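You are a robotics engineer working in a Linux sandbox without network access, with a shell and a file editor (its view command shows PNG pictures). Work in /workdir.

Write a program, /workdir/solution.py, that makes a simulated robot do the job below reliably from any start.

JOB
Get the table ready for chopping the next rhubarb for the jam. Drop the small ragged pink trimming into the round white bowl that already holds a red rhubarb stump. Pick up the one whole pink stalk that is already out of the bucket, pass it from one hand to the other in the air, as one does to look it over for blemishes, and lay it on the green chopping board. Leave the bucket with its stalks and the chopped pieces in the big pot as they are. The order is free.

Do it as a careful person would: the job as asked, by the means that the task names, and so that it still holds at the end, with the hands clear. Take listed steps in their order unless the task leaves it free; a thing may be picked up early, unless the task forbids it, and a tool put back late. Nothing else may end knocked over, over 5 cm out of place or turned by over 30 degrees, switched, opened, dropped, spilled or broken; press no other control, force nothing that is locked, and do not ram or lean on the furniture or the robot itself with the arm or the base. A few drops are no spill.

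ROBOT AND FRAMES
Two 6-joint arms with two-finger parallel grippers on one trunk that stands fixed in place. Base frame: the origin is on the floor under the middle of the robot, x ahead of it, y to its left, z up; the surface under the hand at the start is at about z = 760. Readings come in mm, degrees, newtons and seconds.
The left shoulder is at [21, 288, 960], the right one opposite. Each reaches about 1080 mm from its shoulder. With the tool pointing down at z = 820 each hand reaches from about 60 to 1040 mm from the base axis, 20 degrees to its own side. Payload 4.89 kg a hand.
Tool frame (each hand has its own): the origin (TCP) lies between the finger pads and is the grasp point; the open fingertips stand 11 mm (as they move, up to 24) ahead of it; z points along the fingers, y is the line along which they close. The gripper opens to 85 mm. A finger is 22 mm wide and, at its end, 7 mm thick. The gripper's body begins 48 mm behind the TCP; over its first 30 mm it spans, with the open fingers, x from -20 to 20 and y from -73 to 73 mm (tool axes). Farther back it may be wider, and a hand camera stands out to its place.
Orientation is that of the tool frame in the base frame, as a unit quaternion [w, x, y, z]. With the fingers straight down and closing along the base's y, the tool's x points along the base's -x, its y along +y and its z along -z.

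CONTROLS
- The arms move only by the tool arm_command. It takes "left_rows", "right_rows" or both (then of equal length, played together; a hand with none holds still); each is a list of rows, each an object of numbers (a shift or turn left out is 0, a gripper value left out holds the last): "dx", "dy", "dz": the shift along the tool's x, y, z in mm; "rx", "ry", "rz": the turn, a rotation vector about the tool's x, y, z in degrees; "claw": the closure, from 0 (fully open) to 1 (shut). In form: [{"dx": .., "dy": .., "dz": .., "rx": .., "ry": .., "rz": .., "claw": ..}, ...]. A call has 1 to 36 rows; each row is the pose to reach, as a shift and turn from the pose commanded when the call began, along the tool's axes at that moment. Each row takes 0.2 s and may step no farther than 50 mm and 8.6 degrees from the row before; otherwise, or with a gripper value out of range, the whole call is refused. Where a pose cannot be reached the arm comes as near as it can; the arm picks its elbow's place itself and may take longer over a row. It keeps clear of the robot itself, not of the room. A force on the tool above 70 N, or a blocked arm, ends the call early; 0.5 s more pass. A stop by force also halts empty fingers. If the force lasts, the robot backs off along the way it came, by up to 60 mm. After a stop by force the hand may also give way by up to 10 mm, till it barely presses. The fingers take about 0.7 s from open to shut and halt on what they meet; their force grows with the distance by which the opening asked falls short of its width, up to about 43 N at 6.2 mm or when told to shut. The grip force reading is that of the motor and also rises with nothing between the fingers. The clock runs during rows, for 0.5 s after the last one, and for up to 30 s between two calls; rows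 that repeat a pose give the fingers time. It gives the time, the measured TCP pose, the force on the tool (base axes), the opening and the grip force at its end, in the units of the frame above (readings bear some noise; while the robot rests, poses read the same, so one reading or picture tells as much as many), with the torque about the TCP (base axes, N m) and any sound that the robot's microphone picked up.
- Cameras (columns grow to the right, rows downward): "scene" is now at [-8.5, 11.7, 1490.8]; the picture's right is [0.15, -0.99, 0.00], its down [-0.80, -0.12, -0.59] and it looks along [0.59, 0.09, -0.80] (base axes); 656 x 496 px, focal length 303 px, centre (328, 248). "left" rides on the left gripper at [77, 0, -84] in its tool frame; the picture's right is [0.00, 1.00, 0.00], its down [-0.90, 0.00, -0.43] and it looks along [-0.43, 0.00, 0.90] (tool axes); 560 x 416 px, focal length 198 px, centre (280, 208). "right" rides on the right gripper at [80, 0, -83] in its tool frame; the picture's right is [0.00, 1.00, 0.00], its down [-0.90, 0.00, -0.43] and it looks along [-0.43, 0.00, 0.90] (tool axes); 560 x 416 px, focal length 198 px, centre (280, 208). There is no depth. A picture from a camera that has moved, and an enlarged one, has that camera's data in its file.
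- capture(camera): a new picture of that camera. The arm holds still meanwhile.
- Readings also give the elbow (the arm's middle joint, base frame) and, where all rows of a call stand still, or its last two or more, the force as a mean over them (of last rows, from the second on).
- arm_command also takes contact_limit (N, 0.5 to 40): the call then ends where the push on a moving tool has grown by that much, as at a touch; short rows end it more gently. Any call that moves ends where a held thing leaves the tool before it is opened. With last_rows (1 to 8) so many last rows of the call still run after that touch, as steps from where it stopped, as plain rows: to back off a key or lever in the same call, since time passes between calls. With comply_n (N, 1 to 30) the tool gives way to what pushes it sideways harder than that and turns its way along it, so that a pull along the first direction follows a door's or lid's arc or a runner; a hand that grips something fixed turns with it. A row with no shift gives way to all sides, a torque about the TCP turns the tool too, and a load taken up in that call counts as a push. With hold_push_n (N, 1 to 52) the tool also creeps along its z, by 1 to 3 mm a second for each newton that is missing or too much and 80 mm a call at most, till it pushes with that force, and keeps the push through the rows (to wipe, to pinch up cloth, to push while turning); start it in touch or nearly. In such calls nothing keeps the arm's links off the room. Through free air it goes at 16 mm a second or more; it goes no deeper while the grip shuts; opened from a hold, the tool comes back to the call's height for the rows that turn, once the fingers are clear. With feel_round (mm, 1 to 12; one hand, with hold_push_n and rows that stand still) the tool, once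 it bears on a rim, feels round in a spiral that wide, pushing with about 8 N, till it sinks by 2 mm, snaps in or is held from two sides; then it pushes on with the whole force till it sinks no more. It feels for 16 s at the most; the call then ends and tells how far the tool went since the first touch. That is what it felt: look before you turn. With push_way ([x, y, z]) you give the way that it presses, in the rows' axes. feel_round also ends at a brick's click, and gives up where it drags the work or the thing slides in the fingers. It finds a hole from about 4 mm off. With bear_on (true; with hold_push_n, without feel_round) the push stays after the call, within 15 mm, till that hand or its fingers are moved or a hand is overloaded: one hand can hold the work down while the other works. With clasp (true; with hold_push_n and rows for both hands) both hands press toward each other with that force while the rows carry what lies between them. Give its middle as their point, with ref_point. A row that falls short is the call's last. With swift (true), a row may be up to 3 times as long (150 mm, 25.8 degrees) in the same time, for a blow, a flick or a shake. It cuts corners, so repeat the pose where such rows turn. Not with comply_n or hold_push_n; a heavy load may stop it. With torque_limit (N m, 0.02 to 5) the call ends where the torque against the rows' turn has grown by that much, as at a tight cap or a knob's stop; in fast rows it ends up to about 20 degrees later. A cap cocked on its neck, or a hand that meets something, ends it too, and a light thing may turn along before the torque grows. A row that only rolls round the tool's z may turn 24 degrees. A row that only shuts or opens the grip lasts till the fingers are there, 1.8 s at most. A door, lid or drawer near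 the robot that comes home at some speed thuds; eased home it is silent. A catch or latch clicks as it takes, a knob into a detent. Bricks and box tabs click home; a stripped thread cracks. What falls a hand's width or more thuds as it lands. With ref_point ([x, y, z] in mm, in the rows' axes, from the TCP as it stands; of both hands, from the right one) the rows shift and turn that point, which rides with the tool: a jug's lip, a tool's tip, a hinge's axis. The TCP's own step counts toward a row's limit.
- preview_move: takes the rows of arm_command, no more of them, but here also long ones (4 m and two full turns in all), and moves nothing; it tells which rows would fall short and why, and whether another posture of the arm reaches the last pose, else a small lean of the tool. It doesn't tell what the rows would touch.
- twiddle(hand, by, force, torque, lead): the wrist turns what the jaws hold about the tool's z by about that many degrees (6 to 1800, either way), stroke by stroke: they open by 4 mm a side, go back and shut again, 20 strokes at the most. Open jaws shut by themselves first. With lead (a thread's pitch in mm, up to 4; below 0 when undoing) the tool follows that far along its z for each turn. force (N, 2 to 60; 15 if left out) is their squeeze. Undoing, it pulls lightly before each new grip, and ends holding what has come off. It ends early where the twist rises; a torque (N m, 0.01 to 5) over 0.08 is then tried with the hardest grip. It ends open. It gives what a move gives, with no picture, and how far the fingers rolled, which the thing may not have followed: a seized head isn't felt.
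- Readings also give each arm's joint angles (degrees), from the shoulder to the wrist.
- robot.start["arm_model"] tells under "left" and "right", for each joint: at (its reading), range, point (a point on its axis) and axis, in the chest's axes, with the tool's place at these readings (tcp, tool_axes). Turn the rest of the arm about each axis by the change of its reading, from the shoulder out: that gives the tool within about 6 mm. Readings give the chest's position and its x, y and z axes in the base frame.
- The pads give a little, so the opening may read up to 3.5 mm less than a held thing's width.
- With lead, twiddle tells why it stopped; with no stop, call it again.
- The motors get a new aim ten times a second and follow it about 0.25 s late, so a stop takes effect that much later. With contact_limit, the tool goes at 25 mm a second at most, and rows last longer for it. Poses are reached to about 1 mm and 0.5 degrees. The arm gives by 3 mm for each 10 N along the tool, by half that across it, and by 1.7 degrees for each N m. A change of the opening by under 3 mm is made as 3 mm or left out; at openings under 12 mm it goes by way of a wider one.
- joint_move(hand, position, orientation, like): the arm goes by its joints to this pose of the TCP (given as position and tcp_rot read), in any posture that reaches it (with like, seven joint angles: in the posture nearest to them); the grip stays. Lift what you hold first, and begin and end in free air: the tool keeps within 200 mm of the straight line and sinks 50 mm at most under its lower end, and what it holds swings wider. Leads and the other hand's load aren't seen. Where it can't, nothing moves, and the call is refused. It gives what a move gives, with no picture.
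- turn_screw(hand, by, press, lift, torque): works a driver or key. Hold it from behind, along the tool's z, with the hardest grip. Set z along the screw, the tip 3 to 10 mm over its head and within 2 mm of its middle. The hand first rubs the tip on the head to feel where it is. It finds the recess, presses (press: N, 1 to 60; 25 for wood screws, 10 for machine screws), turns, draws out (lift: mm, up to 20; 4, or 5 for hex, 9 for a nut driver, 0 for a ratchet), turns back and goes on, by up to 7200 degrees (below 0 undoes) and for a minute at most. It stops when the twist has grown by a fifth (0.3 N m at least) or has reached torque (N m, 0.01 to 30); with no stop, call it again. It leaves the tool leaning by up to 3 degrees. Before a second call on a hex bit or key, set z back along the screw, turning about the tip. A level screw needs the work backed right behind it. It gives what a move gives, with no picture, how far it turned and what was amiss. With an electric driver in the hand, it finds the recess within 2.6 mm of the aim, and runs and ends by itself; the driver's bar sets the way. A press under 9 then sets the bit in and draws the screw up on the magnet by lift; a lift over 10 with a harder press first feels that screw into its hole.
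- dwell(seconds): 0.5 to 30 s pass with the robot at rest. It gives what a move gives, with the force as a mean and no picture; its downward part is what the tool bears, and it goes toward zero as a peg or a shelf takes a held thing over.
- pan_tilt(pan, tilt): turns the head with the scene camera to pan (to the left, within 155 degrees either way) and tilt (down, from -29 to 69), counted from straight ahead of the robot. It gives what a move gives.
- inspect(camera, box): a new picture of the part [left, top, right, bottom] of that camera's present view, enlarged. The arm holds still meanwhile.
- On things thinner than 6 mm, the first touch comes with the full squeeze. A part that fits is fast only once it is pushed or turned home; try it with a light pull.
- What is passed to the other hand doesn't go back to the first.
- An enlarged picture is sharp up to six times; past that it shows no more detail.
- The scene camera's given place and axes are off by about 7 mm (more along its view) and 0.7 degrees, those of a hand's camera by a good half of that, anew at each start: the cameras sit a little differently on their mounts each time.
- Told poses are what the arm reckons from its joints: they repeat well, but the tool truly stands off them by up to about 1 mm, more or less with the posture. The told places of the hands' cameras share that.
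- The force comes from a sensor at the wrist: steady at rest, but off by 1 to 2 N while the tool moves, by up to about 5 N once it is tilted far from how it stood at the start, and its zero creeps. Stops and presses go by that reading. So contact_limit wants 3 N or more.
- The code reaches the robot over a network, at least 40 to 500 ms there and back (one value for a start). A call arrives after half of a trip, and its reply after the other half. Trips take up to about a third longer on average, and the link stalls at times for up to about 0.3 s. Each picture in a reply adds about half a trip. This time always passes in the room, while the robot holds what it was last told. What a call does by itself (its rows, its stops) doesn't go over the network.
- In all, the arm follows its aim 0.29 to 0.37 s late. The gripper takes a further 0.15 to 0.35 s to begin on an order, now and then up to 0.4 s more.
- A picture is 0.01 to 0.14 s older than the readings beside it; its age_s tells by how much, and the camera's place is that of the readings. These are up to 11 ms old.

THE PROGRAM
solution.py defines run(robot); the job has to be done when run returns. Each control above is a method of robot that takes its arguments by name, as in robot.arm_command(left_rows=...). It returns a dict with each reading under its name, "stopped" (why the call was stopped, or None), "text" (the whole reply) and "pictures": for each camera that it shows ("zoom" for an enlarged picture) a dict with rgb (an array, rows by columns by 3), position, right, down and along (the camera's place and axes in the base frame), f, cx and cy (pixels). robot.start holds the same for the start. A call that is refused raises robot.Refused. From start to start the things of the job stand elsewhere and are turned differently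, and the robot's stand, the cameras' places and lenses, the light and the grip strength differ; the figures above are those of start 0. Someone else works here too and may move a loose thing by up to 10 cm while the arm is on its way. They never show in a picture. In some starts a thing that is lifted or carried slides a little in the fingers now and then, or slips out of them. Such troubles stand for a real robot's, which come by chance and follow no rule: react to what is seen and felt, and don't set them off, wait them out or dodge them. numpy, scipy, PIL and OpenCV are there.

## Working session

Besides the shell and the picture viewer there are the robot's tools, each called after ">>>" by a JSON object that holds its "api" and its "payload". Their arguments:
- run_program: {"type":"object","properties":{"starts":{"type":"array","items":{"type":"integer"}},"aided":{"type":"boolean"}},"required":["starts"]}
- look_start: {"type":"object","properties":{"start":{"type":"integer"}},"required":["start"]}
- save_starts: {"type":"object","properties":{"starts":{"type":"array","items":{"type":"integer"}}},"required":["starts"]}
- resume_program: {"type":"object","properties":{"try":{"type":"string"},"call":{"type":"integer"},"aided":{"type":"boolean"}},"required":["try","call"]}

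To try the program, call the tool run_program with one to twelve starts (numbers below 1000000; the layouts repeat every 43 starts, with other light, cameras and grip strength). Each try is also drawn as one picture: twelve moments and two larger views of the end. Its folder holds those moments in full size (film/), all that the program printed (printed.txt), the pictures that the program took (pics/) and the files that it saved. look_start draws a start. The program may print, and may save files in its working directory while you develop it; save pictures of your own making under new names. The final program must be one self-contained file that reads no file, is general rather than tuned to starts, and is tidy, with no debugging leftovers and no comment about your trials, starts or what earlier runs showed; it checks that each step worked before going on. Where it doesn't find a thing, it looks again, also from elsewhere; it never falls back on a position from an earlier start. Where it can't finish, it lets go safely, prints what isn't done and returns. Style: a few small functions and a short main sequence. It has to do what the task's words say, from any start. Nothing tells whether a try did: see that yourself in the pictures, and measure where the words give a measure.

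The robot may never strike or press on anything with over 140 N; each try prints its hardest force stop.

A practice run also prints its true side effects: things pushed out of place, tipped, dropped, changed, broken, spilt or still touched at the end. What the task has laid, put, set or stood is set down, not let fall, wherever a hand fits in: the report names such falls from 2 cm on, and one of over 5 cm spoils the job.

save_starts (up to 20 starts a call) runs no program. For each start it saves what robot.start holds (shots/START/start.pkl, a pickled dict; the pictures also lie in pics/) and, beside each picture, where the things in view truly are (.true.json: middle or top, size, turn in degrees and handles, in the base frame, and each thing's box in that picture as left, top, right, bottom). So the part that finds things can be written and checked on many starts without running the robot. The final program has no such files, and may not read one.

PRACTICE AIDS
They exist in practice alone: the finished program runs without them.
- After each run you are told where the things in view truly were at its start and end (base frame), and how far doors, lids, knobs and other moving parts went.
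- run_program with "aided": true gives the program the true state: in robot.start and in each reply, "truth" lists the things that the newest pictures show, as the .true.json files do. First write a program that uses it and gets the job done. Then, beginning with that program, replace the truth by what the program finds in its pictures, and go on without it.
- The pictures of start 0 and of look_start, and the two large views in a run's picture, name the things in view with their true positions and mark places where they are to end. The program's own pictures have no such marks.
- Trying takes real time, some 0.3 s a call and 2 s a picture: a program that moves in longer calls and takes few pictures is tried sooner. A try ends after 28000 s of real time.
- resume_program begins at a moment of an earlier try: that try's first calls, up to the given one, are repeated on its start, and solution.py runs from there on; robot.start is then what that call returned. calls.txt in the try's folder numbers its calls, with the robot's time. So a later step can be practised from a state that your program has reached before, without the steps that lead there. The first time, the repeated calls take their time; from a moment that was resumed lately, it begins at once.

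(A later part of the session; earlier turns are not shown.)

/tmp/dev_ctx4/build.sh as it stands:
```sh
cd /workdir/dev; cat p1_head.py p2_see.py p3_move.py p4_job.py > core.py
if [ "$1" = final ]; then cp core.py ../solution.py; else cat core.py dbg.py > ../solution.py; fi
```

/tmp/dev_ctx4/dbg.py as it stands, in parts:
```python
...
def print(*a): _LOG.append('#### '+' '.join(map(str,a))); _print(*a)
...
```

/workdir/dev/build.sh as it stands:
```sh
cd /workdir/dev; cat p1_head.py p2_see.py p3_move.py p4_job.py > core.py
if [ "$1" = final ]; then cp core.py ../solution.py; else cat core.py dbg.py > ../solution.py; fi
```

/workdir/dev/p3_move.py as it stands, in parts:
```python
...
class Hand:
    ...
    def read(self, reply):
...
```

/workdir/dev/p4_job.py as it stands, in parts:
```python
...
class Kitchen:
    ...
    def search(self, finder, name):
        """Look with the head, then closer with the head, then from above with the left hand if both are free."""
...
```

```bash
cd /workdir; cut -c1-170 runs/028_start1033/log.txt | sed -n 1,100p
```

```text
#### ['stopped', 'text', 'clock', 'left_position', 'left_tcp_rot', 'left_ft_force', 'left_wrist_torque', 'left_finger_gap', 'left_finger_force', 'left_joint angles', 'lef
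1 t44.8 left [400 480 1199] q[-33 -23 0 100 77 90 -78] gap 85.3 F[0 0 0] 
3 capture scene <trimming [447 -117 773] y-62 t169> <bowl [710 -180 794] y90 t0> <stalk [358 192 769] y122 t0> <board [374 -179 764] y91 t0>
      find_bucket -> [445 -555 980]
4 capture right
      find_bucket -> [466 -534 980]
5 t49.3 right [208 -223 1320] q[20 -30 0 83 54 90 -9] gap 85.3 F[0 0 -0] feel 
6 t51.4 right [162 -100 1390] q[49 -12 0 61 49 90 19] gap 85.3 F[0 0 0] 
7 t53.0 right [162 -101 1320] q[49 -18 0 78 60 90 19] gap 85.3 F[-0 0 -0] 
8 t55.2 right [249 -249 1319] q[10 -28 0 83 54 90 -20] gap 85.3 F[-0 1 -0] 
9 capture scene
      find_bucket -> [445 -554 980]
10 capture scene
      find_pot -> [665 121 920]
11 capture scene
      find_bowl -> [709 -180 828]
12 capture scene
      find_trimming -> [449 -130 768] ax 45 pitch 0.0
      plan_trimming -> [449 -130 779] [-135 0 0] 58.0
13 t60.8 left [363 -8 992] q[40 6 0 106 112 90 -95] gap 58.3 F[0 0 -0] 
14 t63.2 left [449 -130 884] q[43 31 0 89 120 90 -92] gap 58.3 F[0 0 -0] 
15 capture left
      find_trimming -> [433 -133 768] ax 33 pitch 0.0
      find_bowl -> None
      plan_trimming -> [433 -133 779] [-147 0 0] 58.0
16 t65.1 left [433 -133 824] q[44 35 0 93 128 90 -103] gap 58.3 F[0 -0 0] 
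17 capture left
      find_trimming -> None
18 t67.4 left [433 -134 793] q[44 38 0 94 132 90 -103] gap 58.3 F[0 -0 -0] feel 
19 t68.7 left [433 -134 787] q[44 38 0 94 132 90 -103] gap 58.3 F[0 -0 0] feel stopped in row 4 (left hand): the force on the tool changed by as much as was asked; the co
20 t70.0 left [433 -134 790] q[44 38 0 94 132 90 -103] gap 58.3 F[0 0 -1] 
21 t71.6 left [433 -134 792] q[44 38 0 94 132 90 -103] gap 24.8 F[1 1 3] 
22 t73.2 left [433 -134 792] q[44 38 0 94 132 90 -103] gap 25.2 F[-0 0 5] 
23 t75.4 left [433 -134 880] q[44 31 0 90 121 90 -103] gap 24.5 F[-0 -0 -1] 
24 t77.0 left [433 -134 920] q[44 28 0 88 116 90 -103] gap 24.5 F[0 -0 -0] 
      plan_drop -> [682 -189 832] [-147 -4 3] 48.0
25 t81.1 left [682 -189 921] q[35 55 0 42 102 89 -112] gap 24.5 F[0 0 0] 
26 capture left <trimming [698 -169 900] y-48 t170> <board [373 -177 764] y92 t0>
      find_bowl -> [708 -181 828]
27 t82.7 left [697 -185 904] q[35 58 0 40 103 89 -113] gap 24.5 F[-0 0 0] 
28 t87.1 left [697 -186 832] q[35 60 0 45 111 89 -113] gap 24.5 F[0 -0 0] feel 
29 t88.3 left [697 -186 832] q[35 60 0 45 111 89 -113] gap 47.9 F[0 0 1] 
30 t90.0 left [697 -186 920] q[35 57 0 39 101 89 -113] gap 47.9 F[1 0 -0] 
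31 capture left <trimming [709 -168 789] y-45 t171>
32 t91.7 left [661 -150 990] q[34 46 0 49 100 89 -113] gap 47.9 F[0 1 0] 
33 t97.5 left [402 480 1200] q[-33 -22 0 99 77 90 -78] gap 85.0 F[0 -0 0] 
#### done: the trimming into the bowl
34 capture scene
      find_bucket -> [430 -557 980]
35 capture scene
      find_pot -> [650 118 920]
36 capture scene
      find_bowl -> [693 -184 828]
37 capture scene
      find_board -> [341 -180 768] ax 92 pitch 0.0
38 capture scene
      find_stalk -> [343 190 772] ax 121 pitch 0.0
      plan_stalk_grip -> [366 151 779] [121 -0 0] 58.0
39 t103.0 right [330 100 1319] q[49 18 0 42 60 90 -72] gap 85.3 F[-0 0 -0] 
40 t106.4 right [347 115 990] q[49 17 0 93 110 90 -72] gap 85.3 F[-0 0 0] 
41 t108.1 right [366 151 920] q[50 26 0 91 117 90 -71] gap 85.3 F[0 1 -0] 
42 capture right
      find_stalk -> [354 192 772] ax 122 pitch 0.0
      plan_stalk_grip -> [377 154 779] [122 -0 0] 58.0
43 t110.0 right [378 154 814] q[49 35 0 95 130 90 -73] gap 58.0 F[-0 1 0] 
44 t112.9 right [378 154 779] q[49 38 0 96 134 90 -73] gap 58.3 F[0 0 1] feel stopped in row 11 (right hand): the force on the tool changed by as much as was asked; the c
45 t114.1 right [378 154 785] q[49 37 0 96 134 90 -73] gap 58.3 F[0 0 -0] 
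46 t115.7 right [378 154 784] q[49 38 0 96 134 90 -73] gap 16.9 F[0 0 -0] 
47 t117.8 right [377 153 871] q[49 30 0 93 123 90 -73] gap 16.9 F[-0 0 -1] 
48 t120.2 right [351 153 900] q[51 26 0 94 120 90 -39] gap 16.9 F[-0 1 -1] 
49 t123.2 left [471 318 1025] q[-4 -10 0 116 106 90 -94] gap 58.0 F[0 -0 0] 
50 capture left <stalk [352 196 884] y90 t4>
      find_held_stalk -> 216.2 -1.9
      plan_taking -> [351 261 895] [-90 0 15] [20] 55.0 0.0
51 t125.3 left [351 284 982] q[-13 -30 0 136 103 75 -103] gap 58.0 F[1 1 0] 
52 t126.8 left [350 271 928] q[-10 -25 0 142 115 75 -100] gap 58.0 F[1 1 0] 
53 t129.2 left [351 260 894] q[-8 -20 0 146 124 75 -98] gap 58.0 F[1 1 0] feel 
54 t130.7 left [351 260 895] q[-8 -20 0 146 124 75 -98] gap 16.9 F[1 1 1] 
55 t131.9 right [352 154 900] q[51 27 0 94 120 90 -39] gap 48.2 F[-0 1 -0] 
56 t133.5 right [352 153 970] q[51 22 0 89 111 90 -39] gap 48.2 F[0 1 -0] 
57 t134.8 left [351 260 895] q[-7 -20 0 145 124 75 -98] gap 16.9 F[1 1 0] 
58 t136.0 right [351 153 990] q[51 22 0 87 108 90 -39] gap 48.2 F[-0 1 0] 
59 t139.4 right [352 100 1320] q[48 20 0 39 59 90 -42] gap 85.3 F[-0 0 -1] 
60 t143.1 right [250 -250 1320] q[10 -28 0 83 54 90 -20] gap 85.3 F[0 0 -1] 
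61 capture scene <stalk [351 196 884] y91 t3>
      find_board -> [341 -180 768] ax 92 pitch 0.0
      plan_laying -> [373 -128 794] [-121 8 13] 20.0
62 t148.6 left [372 -128 843] q[42 28 0 104 135 76 -79] gap 16.9 F[1 0 0] 
63 capture scene <stalk [339 -182 832] y59 t3>
      find_board -> [341 -180 768] ax 92 pitch 0.0
64 t150.1 left [372 -128 825] q[42 30 0 105 137 76 -79] gap 16.9 F[1 1 -0] 
65 t152.8 left [374 -128 794] q[42 33 0 106 141 76 -79] gap 16.9 F[1 0 0] feel stopped in row 10 (left hand): the force on the tool changed by as much as was asked; the c
66 t154.2 left [374 -128 794] q[42 33 0 106 141 76 -79] gap 47.9 F[1 1 -0] 
67 t155.8 left [385 -109 877] q[40 24 0 104 130 75 -81] gap 47.9 F[0 -0 -1] 
68 t157.9 left [358 -66 990] q[38 10 0 104 115 75 -83] gap 47.9 F[1 0 -0] 
69 t162.9 left [400 481 1198] q[-33 -23 0 100 77 90 -78] gap 85.0 F[-0 -1 -1] 
70 capture scene <stalk [341 -182 777] y59 t3>
      find_stalk -> [328 -189 772] ax 59 pitch 0.0
71 capture scene
      find_board -> [341 -180 768] ax 92 pitch 0.0
```

```bash
cd /workdir; ls runs/028_start1033 runs/021_start1000; cat dev/moved.py; python3 dev/moved.py 2>/dev/null | tail -30
```

```text
runs/021_start1000:
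calls.txt
film
film.png
pics
printed.txt
solution.py

runs/028_start1033:
calls.txt
film
film.png
log.txt
path.json
pics
printed.txt
solution.py
import sys,re,glob,numpy as np
n=0
for f in sorted(glob.glob('/workdir/runs/0*_*/log.txt')):
    last={};out=[];touched=set();n+=1;hp={}
    for l in open(f):
        m=re.match(r'(\d+) t([\d.]+) (left|right) \[(.*?)\] q\[(.*?)\] gap ([\d.]+)',l)
        if m:
            hp[m[3]]=m[4]
            if float(m[4].split()[2])<800: touched.add('trimming' if m[3]=='left' else 'stalk')
        for m in re.finditer(r'<(stalk|trimming|bowl|board) \[(.*?)\] y(-?\d+) t(\d+)',l):
            c=np.array(m[2].split(),float)
            if m[1] in last and m[1] not in touched and np.linalg.norm(c-last[m[1]])>6: out.append(f'call {l.split()[0]} {m[1]} {last[m[1]]}->{c} y{m[3]} {hp}')
            last[m[1]]=c
    if out: print(f.split('/')[-2],*out)
print(n)
008_start26 call 25 bowl [ 710. -180.  794.]->[ 776. -194.  795.] y74 {'left': '716 -176 894', 'right': '249 -250 1320'} call 42 board [ 374. -179.  764.]->[353. -97. 764.] y90 {'left': '509 -132 814', 'right': '249 -250 1320'}
008_start4 call 104 bowl [ 760. -130.  794.]->[ 761. -135.  807.] y86 {'left': '662 -107 817', 'right': '250 -250 1320'} call 116 bowl [ 761. -135.  807.]->[ 782. -144.  794.] y87 {'left': '401 480 1202', 'right': '250 -250 1320'}
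013_start47 call 37 board [395.   6. 764.]->[428.  57. 764.] y5 {'left': '757 -135 919', 'right': '250 -250 1321'}
017_start70 call 29 board [ 424. -179.  764.]->[402. -96. 764.] y87 {'left': '592 -152 825', 'right': '250 -250 1320'}
019_start4 call 29 board [395.   6. 764.]->[433.  57. 764.] y5 {'left': '581 -124 825', 'right': '251 -250 1320'}
86
```

```bash
cd /workdir; cat > dev/final_pos.py <<'E'
import sys,re,glob,numpy as np
for f in sorted(sum([glob.glob(f'/workdir/runs/{a}_*/log.txt') for a in sys.argv[1:]],[])):
    last={}; hs=[]; L=open(f).read().split('\n'); first=None
    for i,l in enumerate(L):
        for m in re.finditer(r'<(stalk|trimming|bowl|board) \[(.*?)\] y(-?\d+) t(\d+)',l):
            last[m[1]]=(np.array(m[2].split(),float),float(m[3]),float(m[4]))
        m=re.search(r'find_stalk -> \[(.*?)\]',l)
        if m and len(hs)<2: hs.append(np.array(m[1].split(),float)-last['stalk'][0])
    b,by,_=last['board']; s,sy,st=last['stalk']
    ax=np.array([np.cos(np.radians(by)),np.sin(np.radians(by))]); ac=np.array([ax[1],-ax[0]])
    d=s[:2]-b[:2]
    print(f.split('/')[-2],'along %.0f across %.0f'%(d@ax,d@ac),'by',by,'rel',(sy-by+90)%180-90,'z',s[2],'t',st,'head',hs[0][:2],'hand',hs[1][:2])
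E
python3 dev/final_pos.py 018 019 020 028
```

```text
018_start129 along 2 across -9 by 91.0 rel -31.0 z 777.0 t 4.0 head [ 3. -1.] hand [ 3. -3.]
018_start158 along 3 across -8 by 91.0 rel -32.0 z 777.0 t 0.0 head [8. 4.] hand [-3.  5.]
018_start201 along 0 across -18 by 91.0 rel -32.0 z 777.0 t 1.0 head [ 3. 11.] hand [0. 3.]
018_start21 along -4 across -20 by 91.0 rel -32.0 z 777.0 t 3.0 head [-5.  2.] hand [10.  4.]
018_start215 along 6 across -4 by 91.0 rel -31.0 z 777.0 t 0.0 head [10.  4.] hand [3. 0.]
018_start228 along -1 across -22 by 91.0 rel -33.0 z 777.0 t 0.0 head [-4.  5.] hand [1. 2.]
018_start258 along -12 across -20 by 91.0 rel -31.0 z 777.0 t 0.0 head [ 0. -3.] hand [1. 2.]
018_start30 along -9 across -23 by 91.0 rel -31.0 z 777.0 t 2.0 head [-11.   1.] hand [-2.  0.]
018_start301 along -8 across -20 by 91.0 rel -32.0 z 777.0 t 1.0 head [-1. -2.] hand [ 2. -2.]
018_start316 along -3 across -12 by 91.0 rel -32.0 z 777.0 t 1.0 head [2. 2.] hand [-2.  4.]
018_start329 along 2 across -9 by 91.0 rel -32.0 z 777.0 t 2.0 head [7. 4.] hand [ 4. -1.]
018_start7 along -1 across -15 by 91.0 rel -32.0 z 777.0 t 1.0 head [ 0. -2.] hand [-1.  4.]
019_start1 along 3 across -13 by 91.0 rel -31.0 z 777.0 t 1.0 head [ 3. 13.] hand [ 2. -1.]
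019_start10 along 0 across -12 by 91.0 rel -31.0 z 777.0 t 4.0 head [ 6. -2.] hand [ 2. -4.]
019_start11 along 7 across -1 by 91.0 rel -32.0 z 777.0 t 0.0 head [7. 4.] hand [-8.  7.]
019_start12 along 8 across -6 by 91.0 rel -32.0 z 777.0 t 5.0 head [6. 3.] hand [4. 2.]
019_start2 along -3 across -18 by 91.0 rel -33.0 z 777.0 t 2.0 head [-3. -4.] hand [-2.  4.]
019_start3 along -3 across -20 by 91.0 rel -31.0 z 777.0 t 0.0 head [-3.  3.] hand [ 1. -3.]
019_start4 along 7 across -15 by 5.0 rel 33.0 z 777.0 t 1.0 head [  4. -10.] hand [-2.  3.]
019_start6 along -1 across -4 by 91.0 rel -32.0 z 777.0 t 23.0 head [ 18. -12.] hand [ 4. -2.]
019_start8 along 0 across -8 by 91.0 rel -31.0 z 777.0 t 1.0 head [10.  2.] hand [ 1. -2.]
019_start9 along 2 across -11 by 91.0 rel -32.0 z 777.0 t 1.0 head [ 7. -5.] hand [-1.  1.]
020_start13 along 2 across -12 by 91.0 rel -33.0 z 777.0 t 2.0 head [ 6. -4.] hand [ 0. -5.]
020_start14 along -2 across -19 by 91.0 rel -32.0 z 777.0 t 2.0 head [-2. -5.] hand [ 2. -4.]
020_start15 along 2 across -11 by 91.0 rel -32.0 z 777.0 t 0.0 head [4. 4.] hand [2. 3.]
020_start16 along 10 across -19 by 91.0 rel -31.0 z 777.0 t 1.0 head [-9.  8.] hand [1. 8.]
020_start17 along -2 across -6 by 91.0 rel -32.0 z 777.0 t 0.0 head [4. 5.] hand [-5.  4.]
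020_start18 along -6 across -30 by 91.0 rel -33.0 z 777.0 t 0.0 head [-12. -14.] hand [3. 0.]
020_start19 along 6 across -15 by 91.0 rel -32.0 z 777.0 t 1.0 head [ 6. 13.] hand [ 6. -1.]
020_start20 along -8 across -13 by 91.0 rel -32.0 z 777.0 t 1.0 head [ 6. -1.] hand [-4.  4.]
020_start22 along -13 across -20 by 91.0 rel -31.0 z 777.0 t 0.0 head [-6. -6.] hand [ 1. -2.]
020_start24 along 5 across -9 by 91.0 rel -32.0 z 777.0 t 3.0 head [ 3. -1.] hand [-5.  3.]
028_start1033 along -4 across -32 by 92.0 rel -33.0 z 777.0 t 3.0 head [-15.  -2.] hand [-4.  0.]
```

```bash
cd /workdir; bash dev/build.sh; python3 -c "
for s in (1033,1015,1036,258,301,329,18,20,201,21,17,4): print(s,s%43,end='; ')"
```

```text
1033 1; 1015 26; 1036 4; 258 0; 301 0; 329 28; 18 18; 20 20; 201 29; 21 21; 17 17; 4 4; 
```

>>> {"api": "run_program", "payload": {"starts": [1033,1015,1036,258,301,329,18,20,201,21,17,4], "aided": true}}

```text
start 1033: the program ran to its end; ended at 124 s after 71 calls; force stops 0; side effects: none; picture: runs/029_start1033/film.png
truly, at the start (base frame, mm): rhubarb trimming middle [561.0, -213.0, 765.0], turned 90.0 degrees; scrap bowl middle [710.0, -180.0, 794.0], turned 90.0 degrees; rhubarb stalk middle [358.0, 192.0, 769.0], turned 122.0 degrees; chopping board middle [374.0, -179.0, 764.0], turned 91.0 degrees; rhubarb stalk middle [540.0, -520.0, 988.0], turned 88.0 degrees; rhubarb stalk middle [481.0, -473.0, 1023.0], turned 97.0 degrees; rhubarb stalk middle [527.0, -498.0, 959.0], turned -9.0 degrees; rhubarb stalk middle [496.0, -452.0, 959.0], turned 40.0 degrees; rhubarb stalk middle [565.0, -534.0, 933.0], turned -31.0 degrees; rhubarb stalk middle [539.0, -479.0, 907.0], turned 7.0 degrees; rhubarb stalk middle [518.0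, -507.0, 897.0], turned 1.0 degrees; rhubarb stalk middle [497.0, -515.0, 913.0], turned -7.0 degrees; rhubarb stalk middle [565.0, -540.0, 874.0], turned -22.0 degrees; bucket handle middle [542.0, -529.0, 885.0], turned to -0.0 degrees (shut 0.0, open 251.0); rhubarb stalk middle [471.0, -523.0, 934.0], turned 119.0 degrees; rhubarb stalk middle [508.0, -547.0, 914.0], turned -66.0 degrees
truly, at the end (base frame, mm): rhubarb trimming middle [714.0, -186.0, 797.0], turned 90.0 degrees; scrap bowl middle [710.0, -180.0, 794.0], turned 90.0 degrees; rhubarb stalk middle [364.0, -179.0, 777.0], turned 59.0 degrees; chopping board middle [374.0, -179.0, 764.0], turned 91.0 degrees; sugar tub middle [560.0, 450.0, 833.0], turned 50.0 degrees; rhubarb stalk middle [402.0, -437.0, 962.0], turned 91.0 degrees; rhubarb stalk middle [481.0, -473.0, 1023.0], turned 97.0 degrees; rhubarb stalk middle [387.0, -520.0, 1001.0], turned 152.0 degrees
truly, parts that move: bucket handle turns from 0 (shut) to 251 (open) degrees: -0 at the start, -0 to -0 on the way, -0 at the end; shutter button slides from 0 (shut) to 2 (open) mm: -0 at the start, -0 to -0 on the way, -0 at the end
done: the trimming into the bowl
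done: the stalk onto the board

start 1015: the program ran to its end; ended at 205 s after 90 calls; force stops 0; side effects: none; picture: runs/029_start1015/film.png
truly, at the start (base frame, mm): rhubarb trimming middle [581.0, -183.0, 765.0], turned -169.0 degrees; scrap bowl middle [710.0, -180.0, 794.0], turned 90.0 degrees; rhubarb stalk middle [334.0, 218.0, 769.0], turned -148.0 degrees; chopping board middle [374.0, -179.0, 764.0], turned 91.0 degrees; rhubarb stalk middle [402.0, -437.0, 962.0], turned 91.0 degrees; rhubarb stalk middle [481.0, -473.0, 1023.0], turned 97.0 degrees; stock pot middle [663.0, 124.0, 840.0], turned 94.0 degrees; rhubarb stalk middle [496.0, -452.0, 959.0], turned 40.0 degrees; rhubarb piece middle [593.0, 118.0, 775.0], turned 90.0 degrees; rhubarb piece middle [628.0, 121.0, 775.0], turned 90.0 degrees; rhubarb piece middle [631.0, 86.0, 773.0], turned 90.0 degrees; rhubarb piece middle [626.0, 156.0, 772.0], turned 90.0 degrees; rhubarb piece middle [633.0, 51.0, 773.0], turned 90.0 degrees; rhubarb stalk middle [387.0, -520.0, 1001.0], turned 152.0 degrees; rhubarb piece middle [623.0, 191.0, 772.0], turned 90.0 degrees; rhubarb piece middle [663.0, 123.0, 771.0], turned 90.0 degrees
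truly, at the end (base frame, mm): rhubarb trimming middle [702.0, -184.0, 790.0], turned 163.0 degrees; scrap bowl middle [710.0, -180.0, 794.0], turned 90.0 degrees; rhubarb stalk middle [362.0, -171.0, 777.0], turned -122.0 degrees; chopping board middle [374.0, -179.0, 764.0], turned 91.0 degrees; sugar tub middle [560.0, 450.0, 833.0], turned 50.0 degrees; rhubarb stalk middle [402.0, -437.0, 962.0], turned 91.0 degrees; rhubarb stalk middle [481.0, -473.0, 1023.0], turned 97.0 degrees; rhubarb stalk middle [387.0, -520.0, 1001.0], turned 152.0 degrees
truly, parts that move: shutter button slides from 0 (shut) to 2 (open) mm: -0 at the start, -0 to -0 on the way, -0 at the end; bucket handle turns from 0 (shut) to 251 (open) degrees: -0 at the start, -0 to -0 on the way, -0 at the end
done: the trimming into the bowl
done: the stalk onto the board

start 1036: the program ran to its end; ended at 178 s after 90 calls; force stops 0; side effects: none; picture: runs/029_start1036/film.png
truly, at the start (base frame, mm): rhubarb trimming middle [634.0, -136.0, 765.0], turned 170.0 degrees; scrap bowl middle [760.0, -130.0, 794.0], turned 90.0 degrees; rhubarb stalk middle [331.0, 357.0, 769.0], turned -93.0 degrees; chopping board middle [395.0, 6.0, 764.0], turned 5.0 degrees; rhubarb stalk middle [531.0, -423.0, 1023.0], turned 97.0 degrees; rhubarb stalk middle [546.0, -402.0, 959.0], turned 40.0 degrees; rhubarb stalk middle [452.0, -387.0, 962.0], turned 91.0 degrees; rhubarb stalk middle [511.0, -389.0, 902.0], turned 95.0 degrees; rhubarb stalk middle [577.0, -448.0, 959.0], turned -9.0 degrees; rhubarb stalk middle [589.0, -429.0, 907.0], turned 7.0 degrees; rhubarb stalk middle [590.0, -470.0, 988.0], turned 88.0 degrees; rhubarb stalk middle [488.0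, -476.0, 996.0], turned 163.0 degrees; rhubarb stalk middle [477.0, -436.0, 901.0], turned 58.0 degrees; rhubarb stalk middle [521.0, -473.0, 934.0], turned 119.0 degrees; rhubarb stalk middle [547.0, -465.0, 913.0], turned -7.0 degrees; rhubarb stalk middle [568.0, -457.0, 897.0], turned 1.0 degrees
truly, at the end (base frame, mm): rhubarb trimming middle [773.0, -134.0, 793.0], turned 140.0 degrees; scrap bowl middle [760.0, -130.0, 794.0], turned 90.0 degrees; rhubarb stalk middle [397.0, 29.0, 777.0], turned -143.0 degrees; chopping board middle [395.0, 6.0, 764.0], turned 5.0 degrees; rhubarb stalk middle [452.0, -387.0, 962.0], turned 91.0 degrees; rhubarb stalk middle [437.0, -470.0, 1001.0], turned 152.0 degrees; sugar tub middle [610.0, 500.0, 833.0], turned 50.0 degrees; rhubarb stalk middle [531.0, -423.0, 1023.0], turned 97.0 degrees
truly, parts that move: shutter button slides from 0 (shut) to 2 (open) mm: -0 at the start, -0 to -0 on the way, -0 at the end; bucket handle turns from 0 (shut) to 251 (open) degrees: -0 at the start, -0 to -0 on the way, -0 at the end
done: the trimming into the bowl
done: the stalk onto the board

start 258: the program ran to its end; ended at 128 s after 71 calls; force stops 0; side effects: none; picture: runs/029_start258/film.png
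truly, at the start (base frame, mm): rhubarb trimming middle [566.0, -58.0, 765.0], turned -83.0 degrees; scrap bowl middle [710.0, -130.0, 794.0], turned 90.0 degrees; rhubarb stalk middle [354.0, 214.0, 769.0], turned 86.0 degrees; chopping board middle [374.0, -129.0, 764.0], turned 91.0 degrees; rhubarb stalk middle [496.0, -402.0, 959.0], turned 40.0 degrees; rhubarb stalk middle [481.0, -423.0, 1023.0], turned 97.0 degrees; rhubarb stalk middle [402.0, -387.0, 962.0], turned 91.0 degrees; rhubarb stalk middle [461.0, -389.0, 902.0], turned 95.0 degrees; rhubarb stalk middle [527.0, -448.0, 959.0], turned -9.0 degrees; rhubarb stalk middle [539.0, -429.0, 907.0], turned 7.0 degrees; rhubarb stalk middle [540.0, -470.0, 988.0], turned 88.0 degrees; rhubarb stalk middle [438.0, -476.0, 996.0], turned 163.0 degrees; rhubarb stalk middle [427.0, -436.0, 901.0], turned 58.0 degrees; rhubarb stalk middle [471.0, -473.0, 934.0], turned 119.0 degrees; rhubarb stalk middle [518.0, -457.0, 897.0], turned 1.0 degrees; rhubarb stalk middle [497.0, -465.0, 913.0], turned -7.0 degrees
truly, at the end (base frame, mm): rhubarb trimming middle [708.0, -122.0, 790.0], turned -93.0 degrees; scrap bowl middle [710.0, -130.0, 794.0], turned 90.0 degrees; rhubarb stalk middle [354.0, -140.0, 777.0], turned 59.0 degrees; chopping board middle [374.0, -129.0, 764.0], turned 91.0 degrees; rhubarb stalk middle [402.0, -387.0, 962.0], turned 91.0 degrees; rhubarb stalk middle [481.0, -423.0, 1023.0], turned 97.0 degrees; sugar tub middle [560.0, 500.0, 833.0], turned 50.0 degrees; rhubarb stalk middle [387.0, -470.0, 1001.0], turned 152.0 degrees; rhubarb stalk middle [377.0, -461.0, 967.0], turned 109.0 degrees; rhubarb stalk middle [438.0, -476.0, 996.0], turned 163.0 degrees; rhubarb stalk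 middle [379.0, -516.0, 991.0], turned 134.0 degrees; rhubarb stalk middle [373.0, -515.0, 975.0], turned 180.0 degrees
truly, parts that move: shutter button slides from 0 (shut) to 2 (open) mm: -0 at the start, -0 to -0 on the way, -0 at the end; bucket handle turns from 0 (shut) to 251 (open) degrees: -0 at the start, -0 to -0 on the way, -0 at the end
done: the trimming into the bowl
done: the stalk onto the board

start 301: the program ran to its end; ended at 129 s after 71 calls; force stops 0; side effects: none; picture: runs/029_start301/film.png
truly, at the start (base frame, mm): rhubarb trimming middle [566.0, -58.0, 765.0], turned -83.0 degrees; scrap bowl middle [710.0, -130.0, 794.0], turned 90.0 degrees; rhubarb stalk middle [354.0, 214.0, 769.0], turned 86.0 degrees; chopping board middle [374.0, -129.0, 764.0], turned 91.0 degrees; rhubarb stalk middle [481.0, -423.0, 1023.0], turned 97.0 degrees; rhubarb stalk middle [496.0, -402.0, 959.0], turned 40.0 degrees; rhubarb stalk middle [527.0, -448.0, 959.0], turned -9.0 degrees; rhubarb stalk middle [540.0, -470.0, 988.0], turned 88.0 degrees; rhubarb stalk middle [539.0, -429.0, 907.0], turned 7.0 degrees; rhubarb stalk middle [402.0, -387.0, 962.0], turned 91.0 degrees; stock pot middle [663.0, 174.0, 840.0], turned 94.0 degrees; rhubarb stalk middle [461.0, -389.0, 902.0], turned 95.0 degrees; rhubarb stalk middle [565.0, -484.0, 933.0], turned -31.0 degrees; rhubarb stalk middle [438.0, -476.0, 996.0], turned 163.0 degrees; rhubarb stalk middle [471.0, -473.0, 934.0], turned 119.0 degrees; rhubarb stalk middle [497.0, -465.0, 913.0], turned -7.0 degrees
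truly, at the end (base frame, mm): rhubarb trimming middle [706.0, -120.0, 790.0], turned -78.0 degrees; scrap bowl middle [710.0, -130.0, 794.0], turned 90.0 degrees; rhubarb stalk middle [354.0, -138.0, 777.0], turned 59.0 degrees; chopping board middle [374.0, -129.0, 764.0], turned 91.0 degrees; rhubarb stalk middle [402.0, -387.0, 962.0], turned 91.0 degrees; rhubarb stalk middle [481.0, -423.0, 1023.0], turned 97.0 degrees; rhubarb stalk middle [387.0, -470.0, 1001.0], turned 152.0 degrees; sugar tub middle [560.0, 500.0, 833.0], turned 50.0 degrees; rhubarb stalk middle [377.0, -461.0, 967.0], turned 109.0 degrees; rhubarb stalk middle [438.0, -476.0, 996.0], turned 163.0 degrees; rhubarb stalk middle [379.0, -516.0, 991.0], turned 134.0 degrees
truly, parts that move: shutter button slides from 0 (shut) to 2 (open) mm: -0 at the start, -0 to -0 on the way, -0 at the end; bucket handle turns from 0 (shut) to 251 (open) degrees: -0 at the start, -0 to -0 on the way, -0 at the end
done: the trimming into the bowl
done: the stalk onto the board

start 329: the program ran to its end; ended at 136 s after 71 calls; force stops 0; side effects: none; picture: runs/029_start329/film.png
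truly, at the start (base frame, mm): rhubarb trimming middle [561.0, -263.0, 765.0], turned 90.0 degrees; scrap bowl middle [710.0, -230.0, 794.0], turned 90.0 degrees; rhubarb stalk middle [342.0, 215.0, 769.0], turned 109.0 degrees; chopping board middle [374.0, -229.0, 764.0], turned 91.0 degrees; rhubarb stalk middle [402.0, -487.0, 962.0], turned 91.0 degrees; rhubarb stalk middle [481.0, -523.0, 1023.0], turned 97.0 degrees; rhubarb stalk middle [496.0, -502.0, 959.0], turned 40.0 degrees; rhubarb stalk middle [461.0, -489.0, 902.0], turned 95.0 degrees; rhubarb stalk middle [377.0, -561.0, 967.0], turned 109.0 degrees; rhubarb stalk middle [387.0, -570.0, 1001.0], turned 152.0 degrees; stock pot middle [663.0, 74.0, 840.0], turned 94.0 degrees; rhubarb stalk middle [427.0, -536.0, 901.0], turned 58.0 degrees; rhubarb stalk middle [438.0, -576.0, 996.0], turned 163.0 degrees; rhubarb piece middle [628.0, 71.0, 775.0], turned 90.0 degrees; rhubarb stalk middle [527.0, -548.0, 959.0], turned -9.0 degrees; rhubarb stalk middle [421.0, -596.0, 961.0], turned 115.0 degrees
truly, at the end (base frame, mm): rhubarb trimming middle [716.0, -240.0, 796.0], turned 91.0 degrees; scrap bowl middle [710.0, -230.0, 794.0], turned 90.0 degrees; rhubarb stalk middle [366.0, -224.0, 777.0], turned 60.0 degrees; chopping board middle [374.0, -229.0, 764.0], turned 91.0 degrees; sugar tub middle [560.0, 400.0, 833.0], turned 50.0 degrees; rhubarb stalk middle [402.0, -487.0, 962.0], turned 91.0 degrees
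truly, parts that move: shutter button slides from 0 (shut) to 2 (open) mm: -0 at the start, -0 to -0 on the way, -0 at the end; bucket handle turns from 0 (shut) to 251 (open) degrees: -0 at the start, -0 to -0 on the way, -0 at the end
done: the trimming into the bowl
done: the stalk onto the board

start 18: the program ran to its end; ended at 163 s after 76 calls; force stops 0; side effects: none; picture: runs/029_start18/film.png
truly, at the start (base frame, mm): rhubarb trimming middle [676.0, -94.0, 765.0], turned -149.0 degrees; scrap bowl middle [810.0, -130.0, 794.0], turned 90.0 degrees; rhubarb stalk middle [461.0, 284.0, 769.0], turned -61.0 degrees; chopping board middle [474.0, -129.0, 764.0], turned 91.0 degrees; rhubarb stalk middle [502.0, -387.0, 962.0], turned 91.0 degrees; rhubarb stalk middle [581.0, -423.0, 1023.0], turned 97.0 degrees; rhubarb stalk middle [596.0, -402.0, 959.0], turned 40.0 degrees; rhubarb stalk middle [561.0, -389.0, 902.0], turned 95.0 degrees; stock pot middle [763.0, 174.0, 840.0], turned 94.0 degrees; rhubarb stalk middle [477.0, -461.0, 967.0], turned 109.0 degrees; rhubarb stalk middle [487.0, -470.0, 1001.0], turned 152.0 degrees; rhubarb stalk middle [527.0, -436.0, 901.0], turned 58.0 degrees; rhubarb stalk middle [538.0, -476.0, 996.0], turned 163.0 degrees; rhubarb piece middle [728.0, 171.0, 775.0], turned 90.0 degrees; rhubarb piece middle [726.0, 206.0, 772.0], turned 90.0 degrees; rhubarb piece middle [723.0, 241.0, 772.0], turned 90.0 degrees
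truly, at the end (base frame, mm): rhubarb trimming middle [819.0, -120.0, 792.0], turned -162.0 degrees; scrap bowl middle [810.0, -130.0, 794.0], turned 90.0 degrees; rhubarb stalk middle [464.0, -124.0, 777.0], turned -122.0 degrees; chopping board middle [474.0, -129.0, 764.0], turned 91.0 degrees
truly, parts that move: shutter button slides from 0 (shut) to 2 (open) mm: -0 at the start, -0 to -0 on the way, -0 at the end; bucket handle turns from 0 (shut) to 251 (open) degrees: -0 at the start, -0 to -0 on the way, -0 at the end
done: the trimming into the bowl
done: the stalk onto the board

start 20: the program ran to its end; ended at 147 s after 71 calls; force stops 0; side effects: none; picture: runs/029_start20/film.png
truly, at the start (base frame, mm): rhubarb trimming middle [611.0, -262.0, 765.0], turned 90.0 degrees; scrap bowl middle [760.0, -230.0, 794.0], turned 90.0 degrees; rhubarb stalk middle [378.0, 171.0, 769.0], turned 137.0 degrees; chopping board middle [424.0, -228.0, 764.0], turned 91.0 degrees; rhubarb stalk middle [452.0, -487.0, 962.0], turned 91.0 degrees; rhubarb stalk middle [531.0, -523.0, 1023.0], turned 97.0 degrees; rhubarb stalk middle [427.0, -561.0, 967.0], turned 109.0 degrees; rhubarb stalk middle [438.0, -570.0, 1001.0], turned 152.0 degrees; stock pot middle [713.0, 74.0, 840.0], turned 94.0 degrees; rhubarb stalk middle [546.0, -502.0, 959.0], turned 40.0 degrees; rhubarb stalk middle [511.0, -488.0, 902.0], turned 95.0 degrees; rhubarb stalk middle [489.0, -576.0, 996.0], turned 163.0 degrees; rhubarb stalk middle [477.0, -536.0, 901.0], turned 58.0 degrees; rhubarb piece middle [678.0, 71.0, 775.0], turned 90.0 degrees; rhubarb piece middle [676.0, 106.0, 772.0], turned 90.0 degrees; rhubarb piece middle [681.0, 36.0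, 773.0], turned 90.0 degrees
truly, at the end (base frame, mm): rhubarb trimming middle [767.0, -243.0, 795.0], turned 75.0 degrees; scrap bowl middle [760.0, -230.0, 794.0], turned 90.0 degrees; rhubarb stalk middle [414.0, -235.0, 777.0], turned 59.0 degrees; chopping board middle [424.0, -229.0, 764.0], turned 91.0 degrees; sugar tub middle [610.0, 400.0, 833.0], turned 50.0 degrees
truly, parts that move: shutter button slides from 0 (shut) to 2 (open) mm: -0 at the start, -0 to -0 on the way, -0 at the end; bucket handle turns from 0 (shut) to 251 (open) degrees: -0 at the start, -0 to -0 on the way, -0 at the end
done: the trimming into the bowl
done: the stalk onto the board

start 201: the program ran to its end; ended at 137 s after 71 calls; force stops 0; side effects: none; picture: runs/029_start201/film.png
truly, at the start (base frame, mm): rhubarb trimming middle [569.0, -74.0, 765.0], turned 97.0 degrees; scrap bowl middle [710.0, -130.0, 794.0], turned 90.0 degrees; rhubarb stalk middle [345.0, 229.0, 769.0], turned 72.0 degrees; chopping board middle [374.0, -128.0, 764.0], turned 91.0 degrees; rhubarb stalk middle [481.0, -423.0, 1023.0], turned 97.0 degrees; rhubarb stalk middle [540.0, -470.0, 988.0], turned 88.0 degrees; rhubarb stalk middle [496.0, -402.0, 959.0], turned 40.0 degrees; rhubarb stalk middle [527.0, -448.0, 959.0], turned -9.0 degrees; rhubarb stalk middle [539.0, -429.0, 907.0], turned 7.0 degrees; rhubarb stalk middle [565.0, -484.0, 933.0], turned -31.0 degrees; rhubarb stalk middle [439.0, -476.0, 996.0], turned 163.0 degrees; rhubarb stalk middle [402.0, -387.0, 962.0], turned 91.0 degrees; rhubarb stalk middle [461.0, -388.0, 902.0], turned 95.0 degrees; rhubarb stalk middle [497.0, -465.0, 913.0], turned -7.0 degrees; rhubarb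 stalk middle [472.0, -472.0, 934.0], turned 119.0 degrees; rhubarb stalk middle [519.0, -456.0, 897.0], turned 1.0 degrees
truly, at the end (base frame, mm): rhubarb trimming middle [719.0, -143.0, 794.0], turned 87.0 degrees; scrap bowl middle [710.0, -130.0, 794.0], turned 90.0 degrees; rhubarb stalk middle [355.0, -129.0, 777.0], turned 58.0 degrees; chopping board middle [374.0, -129.0, 764.0], turned 91.0 degrees; rhubarb stalk middle [402.0, -387.0, 962.0], turned 91.0 degrees; rhubarb stalk middle [481.0, -423.0, 1023.0], turned 97.0 degrees; sugar tub middle [560.0, 500.0, 833.0], turned 50.0 degrees; rhubarb stalk middle [387.0, -470.0, 1001.0], turned 152.0 degrees; rhubarb stalk middle [377.0, -461.0, 967.0], turned 109.0 degrees; rhubarb stalk middle [439.0, -476.0, 996.0], turned 163.0 degrees; rhubarb stalk middle [379.0, -516.0, 991.0], turned 134.0 degrees; rhubarb stalk middle [373.0, -515.0, 975.0], turned 180.0 degrees
truly, parts that move: shutter button slides from 0 (shut) to 2 (open) mm: -0 at the start, -0 to -0 on the way, -0 at the end; bucket handle turns from 0 (shut) to 251 (open) degrees: -0 at the start, -0 to -0 on the way, -0 at the end
done: the trimming into the bowl
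done: the stalk onto the board

start 21: the program ran to its end; ended at 129 s after 71 calls; force stops 0; side effects: none; picture: runs/029_start21/film.png
truly, at the start (base frame, mm): rhubarb trimming middle [658.0, -133.0, 765.0], turned 34.0 degrees; scrap bowl middle [810.0, -180.0, 794.0], turned 90.0 degrees; rhubarb stalk middle [437.0, 200.0, 769.0], turned -133.0 degrees; chopping board middle [474.0, -178.0, 764.0], turned 91.0 degrees; rhubarb stalk middle [596.0, -452.0, 959.0], turned 40.0 degrees; rhubarb stalk middle [581.0, -473.0, 1023.0], turned 97.0 degrees; rhubarb stalk middle [627.0, -498.0, 959.0], turned -9.0 degrees; rhubarb stalk middle [640.0, -520.0, 988.0], turned 88.0 degrees; rhubarb stalk middle [639.0, -479.0, 907.0], turned 7.0 degrees; rhubarb stalk middle [665.0, -534.0, 933.0], turned -31.0 degrees; rhubarb stalk middle [561.0, -438.0, 902.0], turned 95.0 degrees; rhubarb stalk middle [619.0, -506.0, 897.0], turned 1.0 degrees; rhubarb stalk middle [502.0, -437.0, 962.0], turned 91.0 degrees; rhubarb stalk middle [597.0, -515.0, 913.0], turned -7.0 degrees; rhubarb stalk middle [572.0, -522.0, 934.0], turned 119.0 degrees; bucket handle middle [642.0, -529.0, 885.0], turned to -0.0 degrees (shut 0.0, open 251.0)
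truly, at the end (base frame, mm): rhubarb trimming middle [810.0, -191.0, 799.0], turned 36.0 degrees; scrap bowl middle [810.0, -180.0, 794.0], turned 90.0 degrees; rhubarb stalk middle [453.0, -182.0, 777.0], turned -121.0 degrees; chopping board middle [474.0, -178.0, 764.0], turned 91.0 degrees
truly, parts that move: bucket handle turns from 0 (shut) to 251 (open) degrees: -0 at the start, -0 to -0 on the way, -0 at the end; shutter button slides from 0 (shut) to 2 (open) mm: -0 at the start, -0 to -0 on the way, -0 at the end
done: the trimming into the bowl
done: the stalk onto the board

start 17: the program ran to its end; ended at 127 s after 71 calls; force stops 0; side effects: none; picture: runs/029_start17/film.png
truly, at the start (base frame, mm): rhubarb trimming middle [599.0, -147.0, 765.0], turned 175.0 degrees; scrap bowl middle [760.0, -180.0, 794.0], turned 90.0 degrees; rhubarb stalk middle [370.0, 214.0, 769.0], turned -95.0 degrees; chopping board middle [424.0, -179.0, 764.0], turned 91.0 degrees; rhubarb stalk middle [452.0, -437.0, 962.0], turned 91.0 degrees; stock pot middle [713.0, 124.0, 840.0], turned 94.0 degrees; rhubarb stalk middle [531.0, -473.0, 1023.0], turned 97.0 degrees; rhubarb piece middle [678.0, 121.0, 775.0], turned 90.0 degrees; rhubarb piece middle [676.0, 156.0, 772.0], turned 90.0 degrees; rhubarb piece middle [681.0, 86.0, 773.0], turned 90.0 degrees; rhubarb piece middle [683.0, 51.0, 773.0], turned 90.0 degrees; rhubarb stalk middle [427.0, -511.0, 967.0], turned 109.0 degrees; rhubarb stalk middle [437.0, -520.0, 1001.0], turned 152.0 degrees; rhubarb stalk middle [546.0, -452.0, 959.0], turned 40.0 degrees; rhubarb stalk middle [511.0, -439.0, 902.0], turned 95.0 degrees; rhubarb piece middle [713.0, 123.0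, 771.0], turned 90.0 degrees
truly, at the end (base frame, mm): rhubarb trimming middle [752.0, -187.0, 790.0], turned 170.0 degrees; scrap bowl middle [760.0, -180.0, 794.0], turned 90.0 degrees; rhubarb stalk middle [405.0, -176.0, 777.0], turned -120.0 degrees; chopping board middle [424.0, -179.0, 764.0], turned 91.0 degrees; sugar tub middle [610.0, 450.0, 833.0], turned 50.0 degrees; rhubarb stalk middle [452.0, -437.0, 962.0], turned 91.0 degrees
truly, parts that move: shutter button slides from 0 (shut) to 2 (open) mm: -0 at the start, -0 to -0 on the way, -0 at the end; bucket handle turns from 0 (shut) to 251 (open) degrees: -0 at the start, -0 to -0 on the way, -0 at the end
done: the trimming into the bowl
done: the stalk onto the board

start 4: the program ran to its end; ended at 167 s after 86 calls; force stops 0; side effects: none; picture: runs/029_start4/film.png
truly, at the start (base frame, mm): rhubarb trimming middle [634.0, -136.0, 765.0], turned 170.0 degrees; scrap bowl middle [760.0, -130.0, 794.0], turned 90.0 degrees; rhubarb stalk middle [331.0, 357.0, 769.0], turned -93.0 degrees; chopping board middle [395.0, 6.0, 764.0], turned 5.0 degrees; rhubarb stalk middle [531.0, -423.0, 1023.0], turned 97.0 degrees; rhubarb stalk middle [546.0, -402.0, 959.0], turned 40.0 degrees; rhubarb stalk middle [577.0, -448.0, 959.0], turned -9.0 degrees; rhubarb stalk middle [452.0, -387.0, 962.0], turned 91.0 degrees; rhubarb stalk middle [590.0, -470.0, 988.0], turned 88.0 degrees; rhubarb stalk middle [511.0, -389.0, 902.0], turned 95.0 degrees; rhubarb stalk middle [589.0, -429.0, 907.0], turned 7.0 degrees; rhubarb stalk middle [488.0, -476.0, 996.0], turned 163.0 degrees; rhubarb stalk middle [568.0, -457.0, 897.0], turned 1.0 degrees; rhubarb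 stalk middle [615.0, -484.0, 933.0], turned -31.0 degrees; rhubarb stalk middle [521.0, -473.0, 934.0], turned 119.0 degrees; rhubarb stalk middle [547.0, -465.0, 913.0], turned -7.0 degrees
truly, at the end (base frame, mm): rhubarb trimming middle [765.0, -133.0, 794.0], turned 127.0 degrees; scrap bowl middle [760.0, -130.0, 794.0], turned 90.0 degrees; rhubarb stalk middle [402.0, 24.0, 777.0], turned -143.0 degrees; chopping board middle [395.0, 6.0, 764.0], turned 5.0 degrees; rhubarb stalk middle [452.0, -387.0, 962.0], turned 91.0 degrees; rhubarb stalk middle [437.0, -470.0, 1001.0], turned 152.0 degrees; sugar tub middle [610.0, 500.0, 833.0], turned 50.0 degrees; rhubarb stalk middle [531.0, -423.0, 1023.0], turned 97.0 degrees; rhubarb stalk middle [427.0, -461.0, 967.0], turned 109.0 degrees
truly, parts that move: shutter button slides from 0 (shut) to 2 (open) mm: -0 at the start, -0 to -0 on the way, -0 at the end; bucket handle turns from 0 (shut) to 251 (open) degrees: -0 at the start, -0 to -0 on the way, -0 at the end
done: the trimming into the bowl
done: the stalk onto the board
```

```bash
cd /workdir; python3 dev/brief.py 029; python3 dev/slide.py 029; for d in runs/029_*; do echo -n "$d: "; grep -E "^[0-9]+ t[0-9.]+ left" $d/log.txt | awk '{for(i=1;i<=NF;i++) if($i=="gap") print $(i+1)}' | awk '$1<45 && $1>0.5' | head -8 | tr '\n' ' '; echo; done
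```

```text
start1015 lg0.0 trimming? T785 F4 0 6 T781 lg31.2 lg32.4 T780 rg17.2 p2.1 lg16.8 T794
start1033 bucket? bowl? T780 lg28.4 T779 rg16.9 p-2.5 lg16.9 T794
start1036 lg0.0 trimming? T785 F4 -0 5 T780 lg30.4 lg31.6 T779 rg16.8 p-1.7 lg16.8 T794
start17 T780 lg32.0 lg33.1 T779 rg16.8 p1.8 lg16.4 T794
start18 bowl? T780 lg26.5 lg27.6 F-0 0 4 bowl? lg26.0 T779 rg16.8 p2.6 lg16.3 T794
start20 bowl? T780 lg26.9 T780 rg16.8 p-1.7 lg16.8 T794 <70 board [424 -229 764] y91 t0>
start201 bowl? T779 lg24.8 F-0 0 4 T779 rg16.8 p-1.8 lg16.8 T794 <70 board [374 -129 764] y91 t0>
start21 bowl? T780 lg26.1 T780 rg16.8 p2.7 lg16.8 T794
start258 bowl? T779 lg28.8 F-1 0 4 lg30.0 T779 rg16.8 p-1.3 lg16.8 T794
start301 bowl? T779 lg31.5 lg32.8 T779 rg17.2 p-1.6 lg16.8 T794
start329 bowl? T780 lg28.0 lg29.2 T780 rg16.8 p-1.7 lg16.8 T794
start4 lg0.0 T785 F4 -0 5 T781 lg26.8 lg27.9 T779 rg16.7 p1.1 lg16.7 F-4 0 1 T794
029_start1015 tl 12,-19,t10 | sr 40,-17,t1 | sl 62,-11,t2 | sl 62,-11,t1
029_start1033 tl 16,-17,t10 | sr 43,-16,t1 | sl 64,-11,t1 | sl 64,-17,t5
029_start1036 tl 14,-18,t9 | sr 46,-18,t3 | sl 59,-13,t3 | sl 59,-13,t3
029_start17 tl 13,-16,t11 | sr 38,-17,t0 | sl 65,-11,t0 | sl 64,-11,t0
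029_start18 tl 16,-20,t13 | tl 16,-20,t14 | sr 47,-15,t1 | sl 57,-11,t1 | sl 57,-10,t1
029_start20 tl 22,-11,t26 | sr 40,-17,t0 | sl 67,-13,t0 | sl 66,-18,t6
029_start201 tl 23,-17,t13 | sr 42,-17,t0 | sl 61,-11,t0 | sl 62,-11,t1
029_start21 tl 24,-13,t19 | sr 37,-17,t2 | sl 64,-11,t2 | sl 64,-11,t2
029_start258 tl 15,-18,t3 | sr 43,-15,t1 | sl 68,-11,t0 | sl 69,-11,t0
029_start301 tl 11,-19,t2 | sr 45,-16,t1 | sl 69,-12,t1 | sl 69,-17,t5
029_start329 tl 18,-14,t15 | sr 47,-17,t0 | sl 58,-12,t0 | sl 57,-16,t5
029_start4 tl 18,-17,t13 | sr 43,-16,t0 | sl 58,-11,t0 | sl 59,-11,t0
runs/029_start1015: 31.2 32.4 32.4 32.4 32.4 32.4 32.4 16.8 
runs/029_start1033: 28.4 29.2 29.2 29.2 29.2 29.2 29.2 16.9 
runs/029_start1036: 30.4 31.6 31.6 31.6 31.6 31.6 31.6 16.8 
runs/029_start17: 32.0 33.1 33.1 33.1 33.1 33.1 33.1 16.4 
runs/029_start18: 26.5 27.6 27.6 27.6 27.6 27.1 27.1 26.0 
runs/029_start20: 26.9 27.6 27.6 27.6 27.6 27.6 27.6 16.8 
runs/029_start201: 24.8 25.6 25.6 25.6 25.6 25.6 25.6 16.8 
runs/029_start21: 26.1 26.7 26.7 26.7 26.7 26.7 26.7 16.8 
runs/029_start258: 28.8 30.0 29.5 29.5 29.5 29.5 29.5 16.8 
runs/029_start301: 31.5 32.8 32.8 32.8 32.8 32.8 32.8 16.8 
runs/029_start329: 28.0 29.2 29.2 29.2 29.2 29.2 29.2 16.8 
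runs/029_start4: 26.8 27.9 27.5 27.5 27.5 27.5 27.5 16.7 
```

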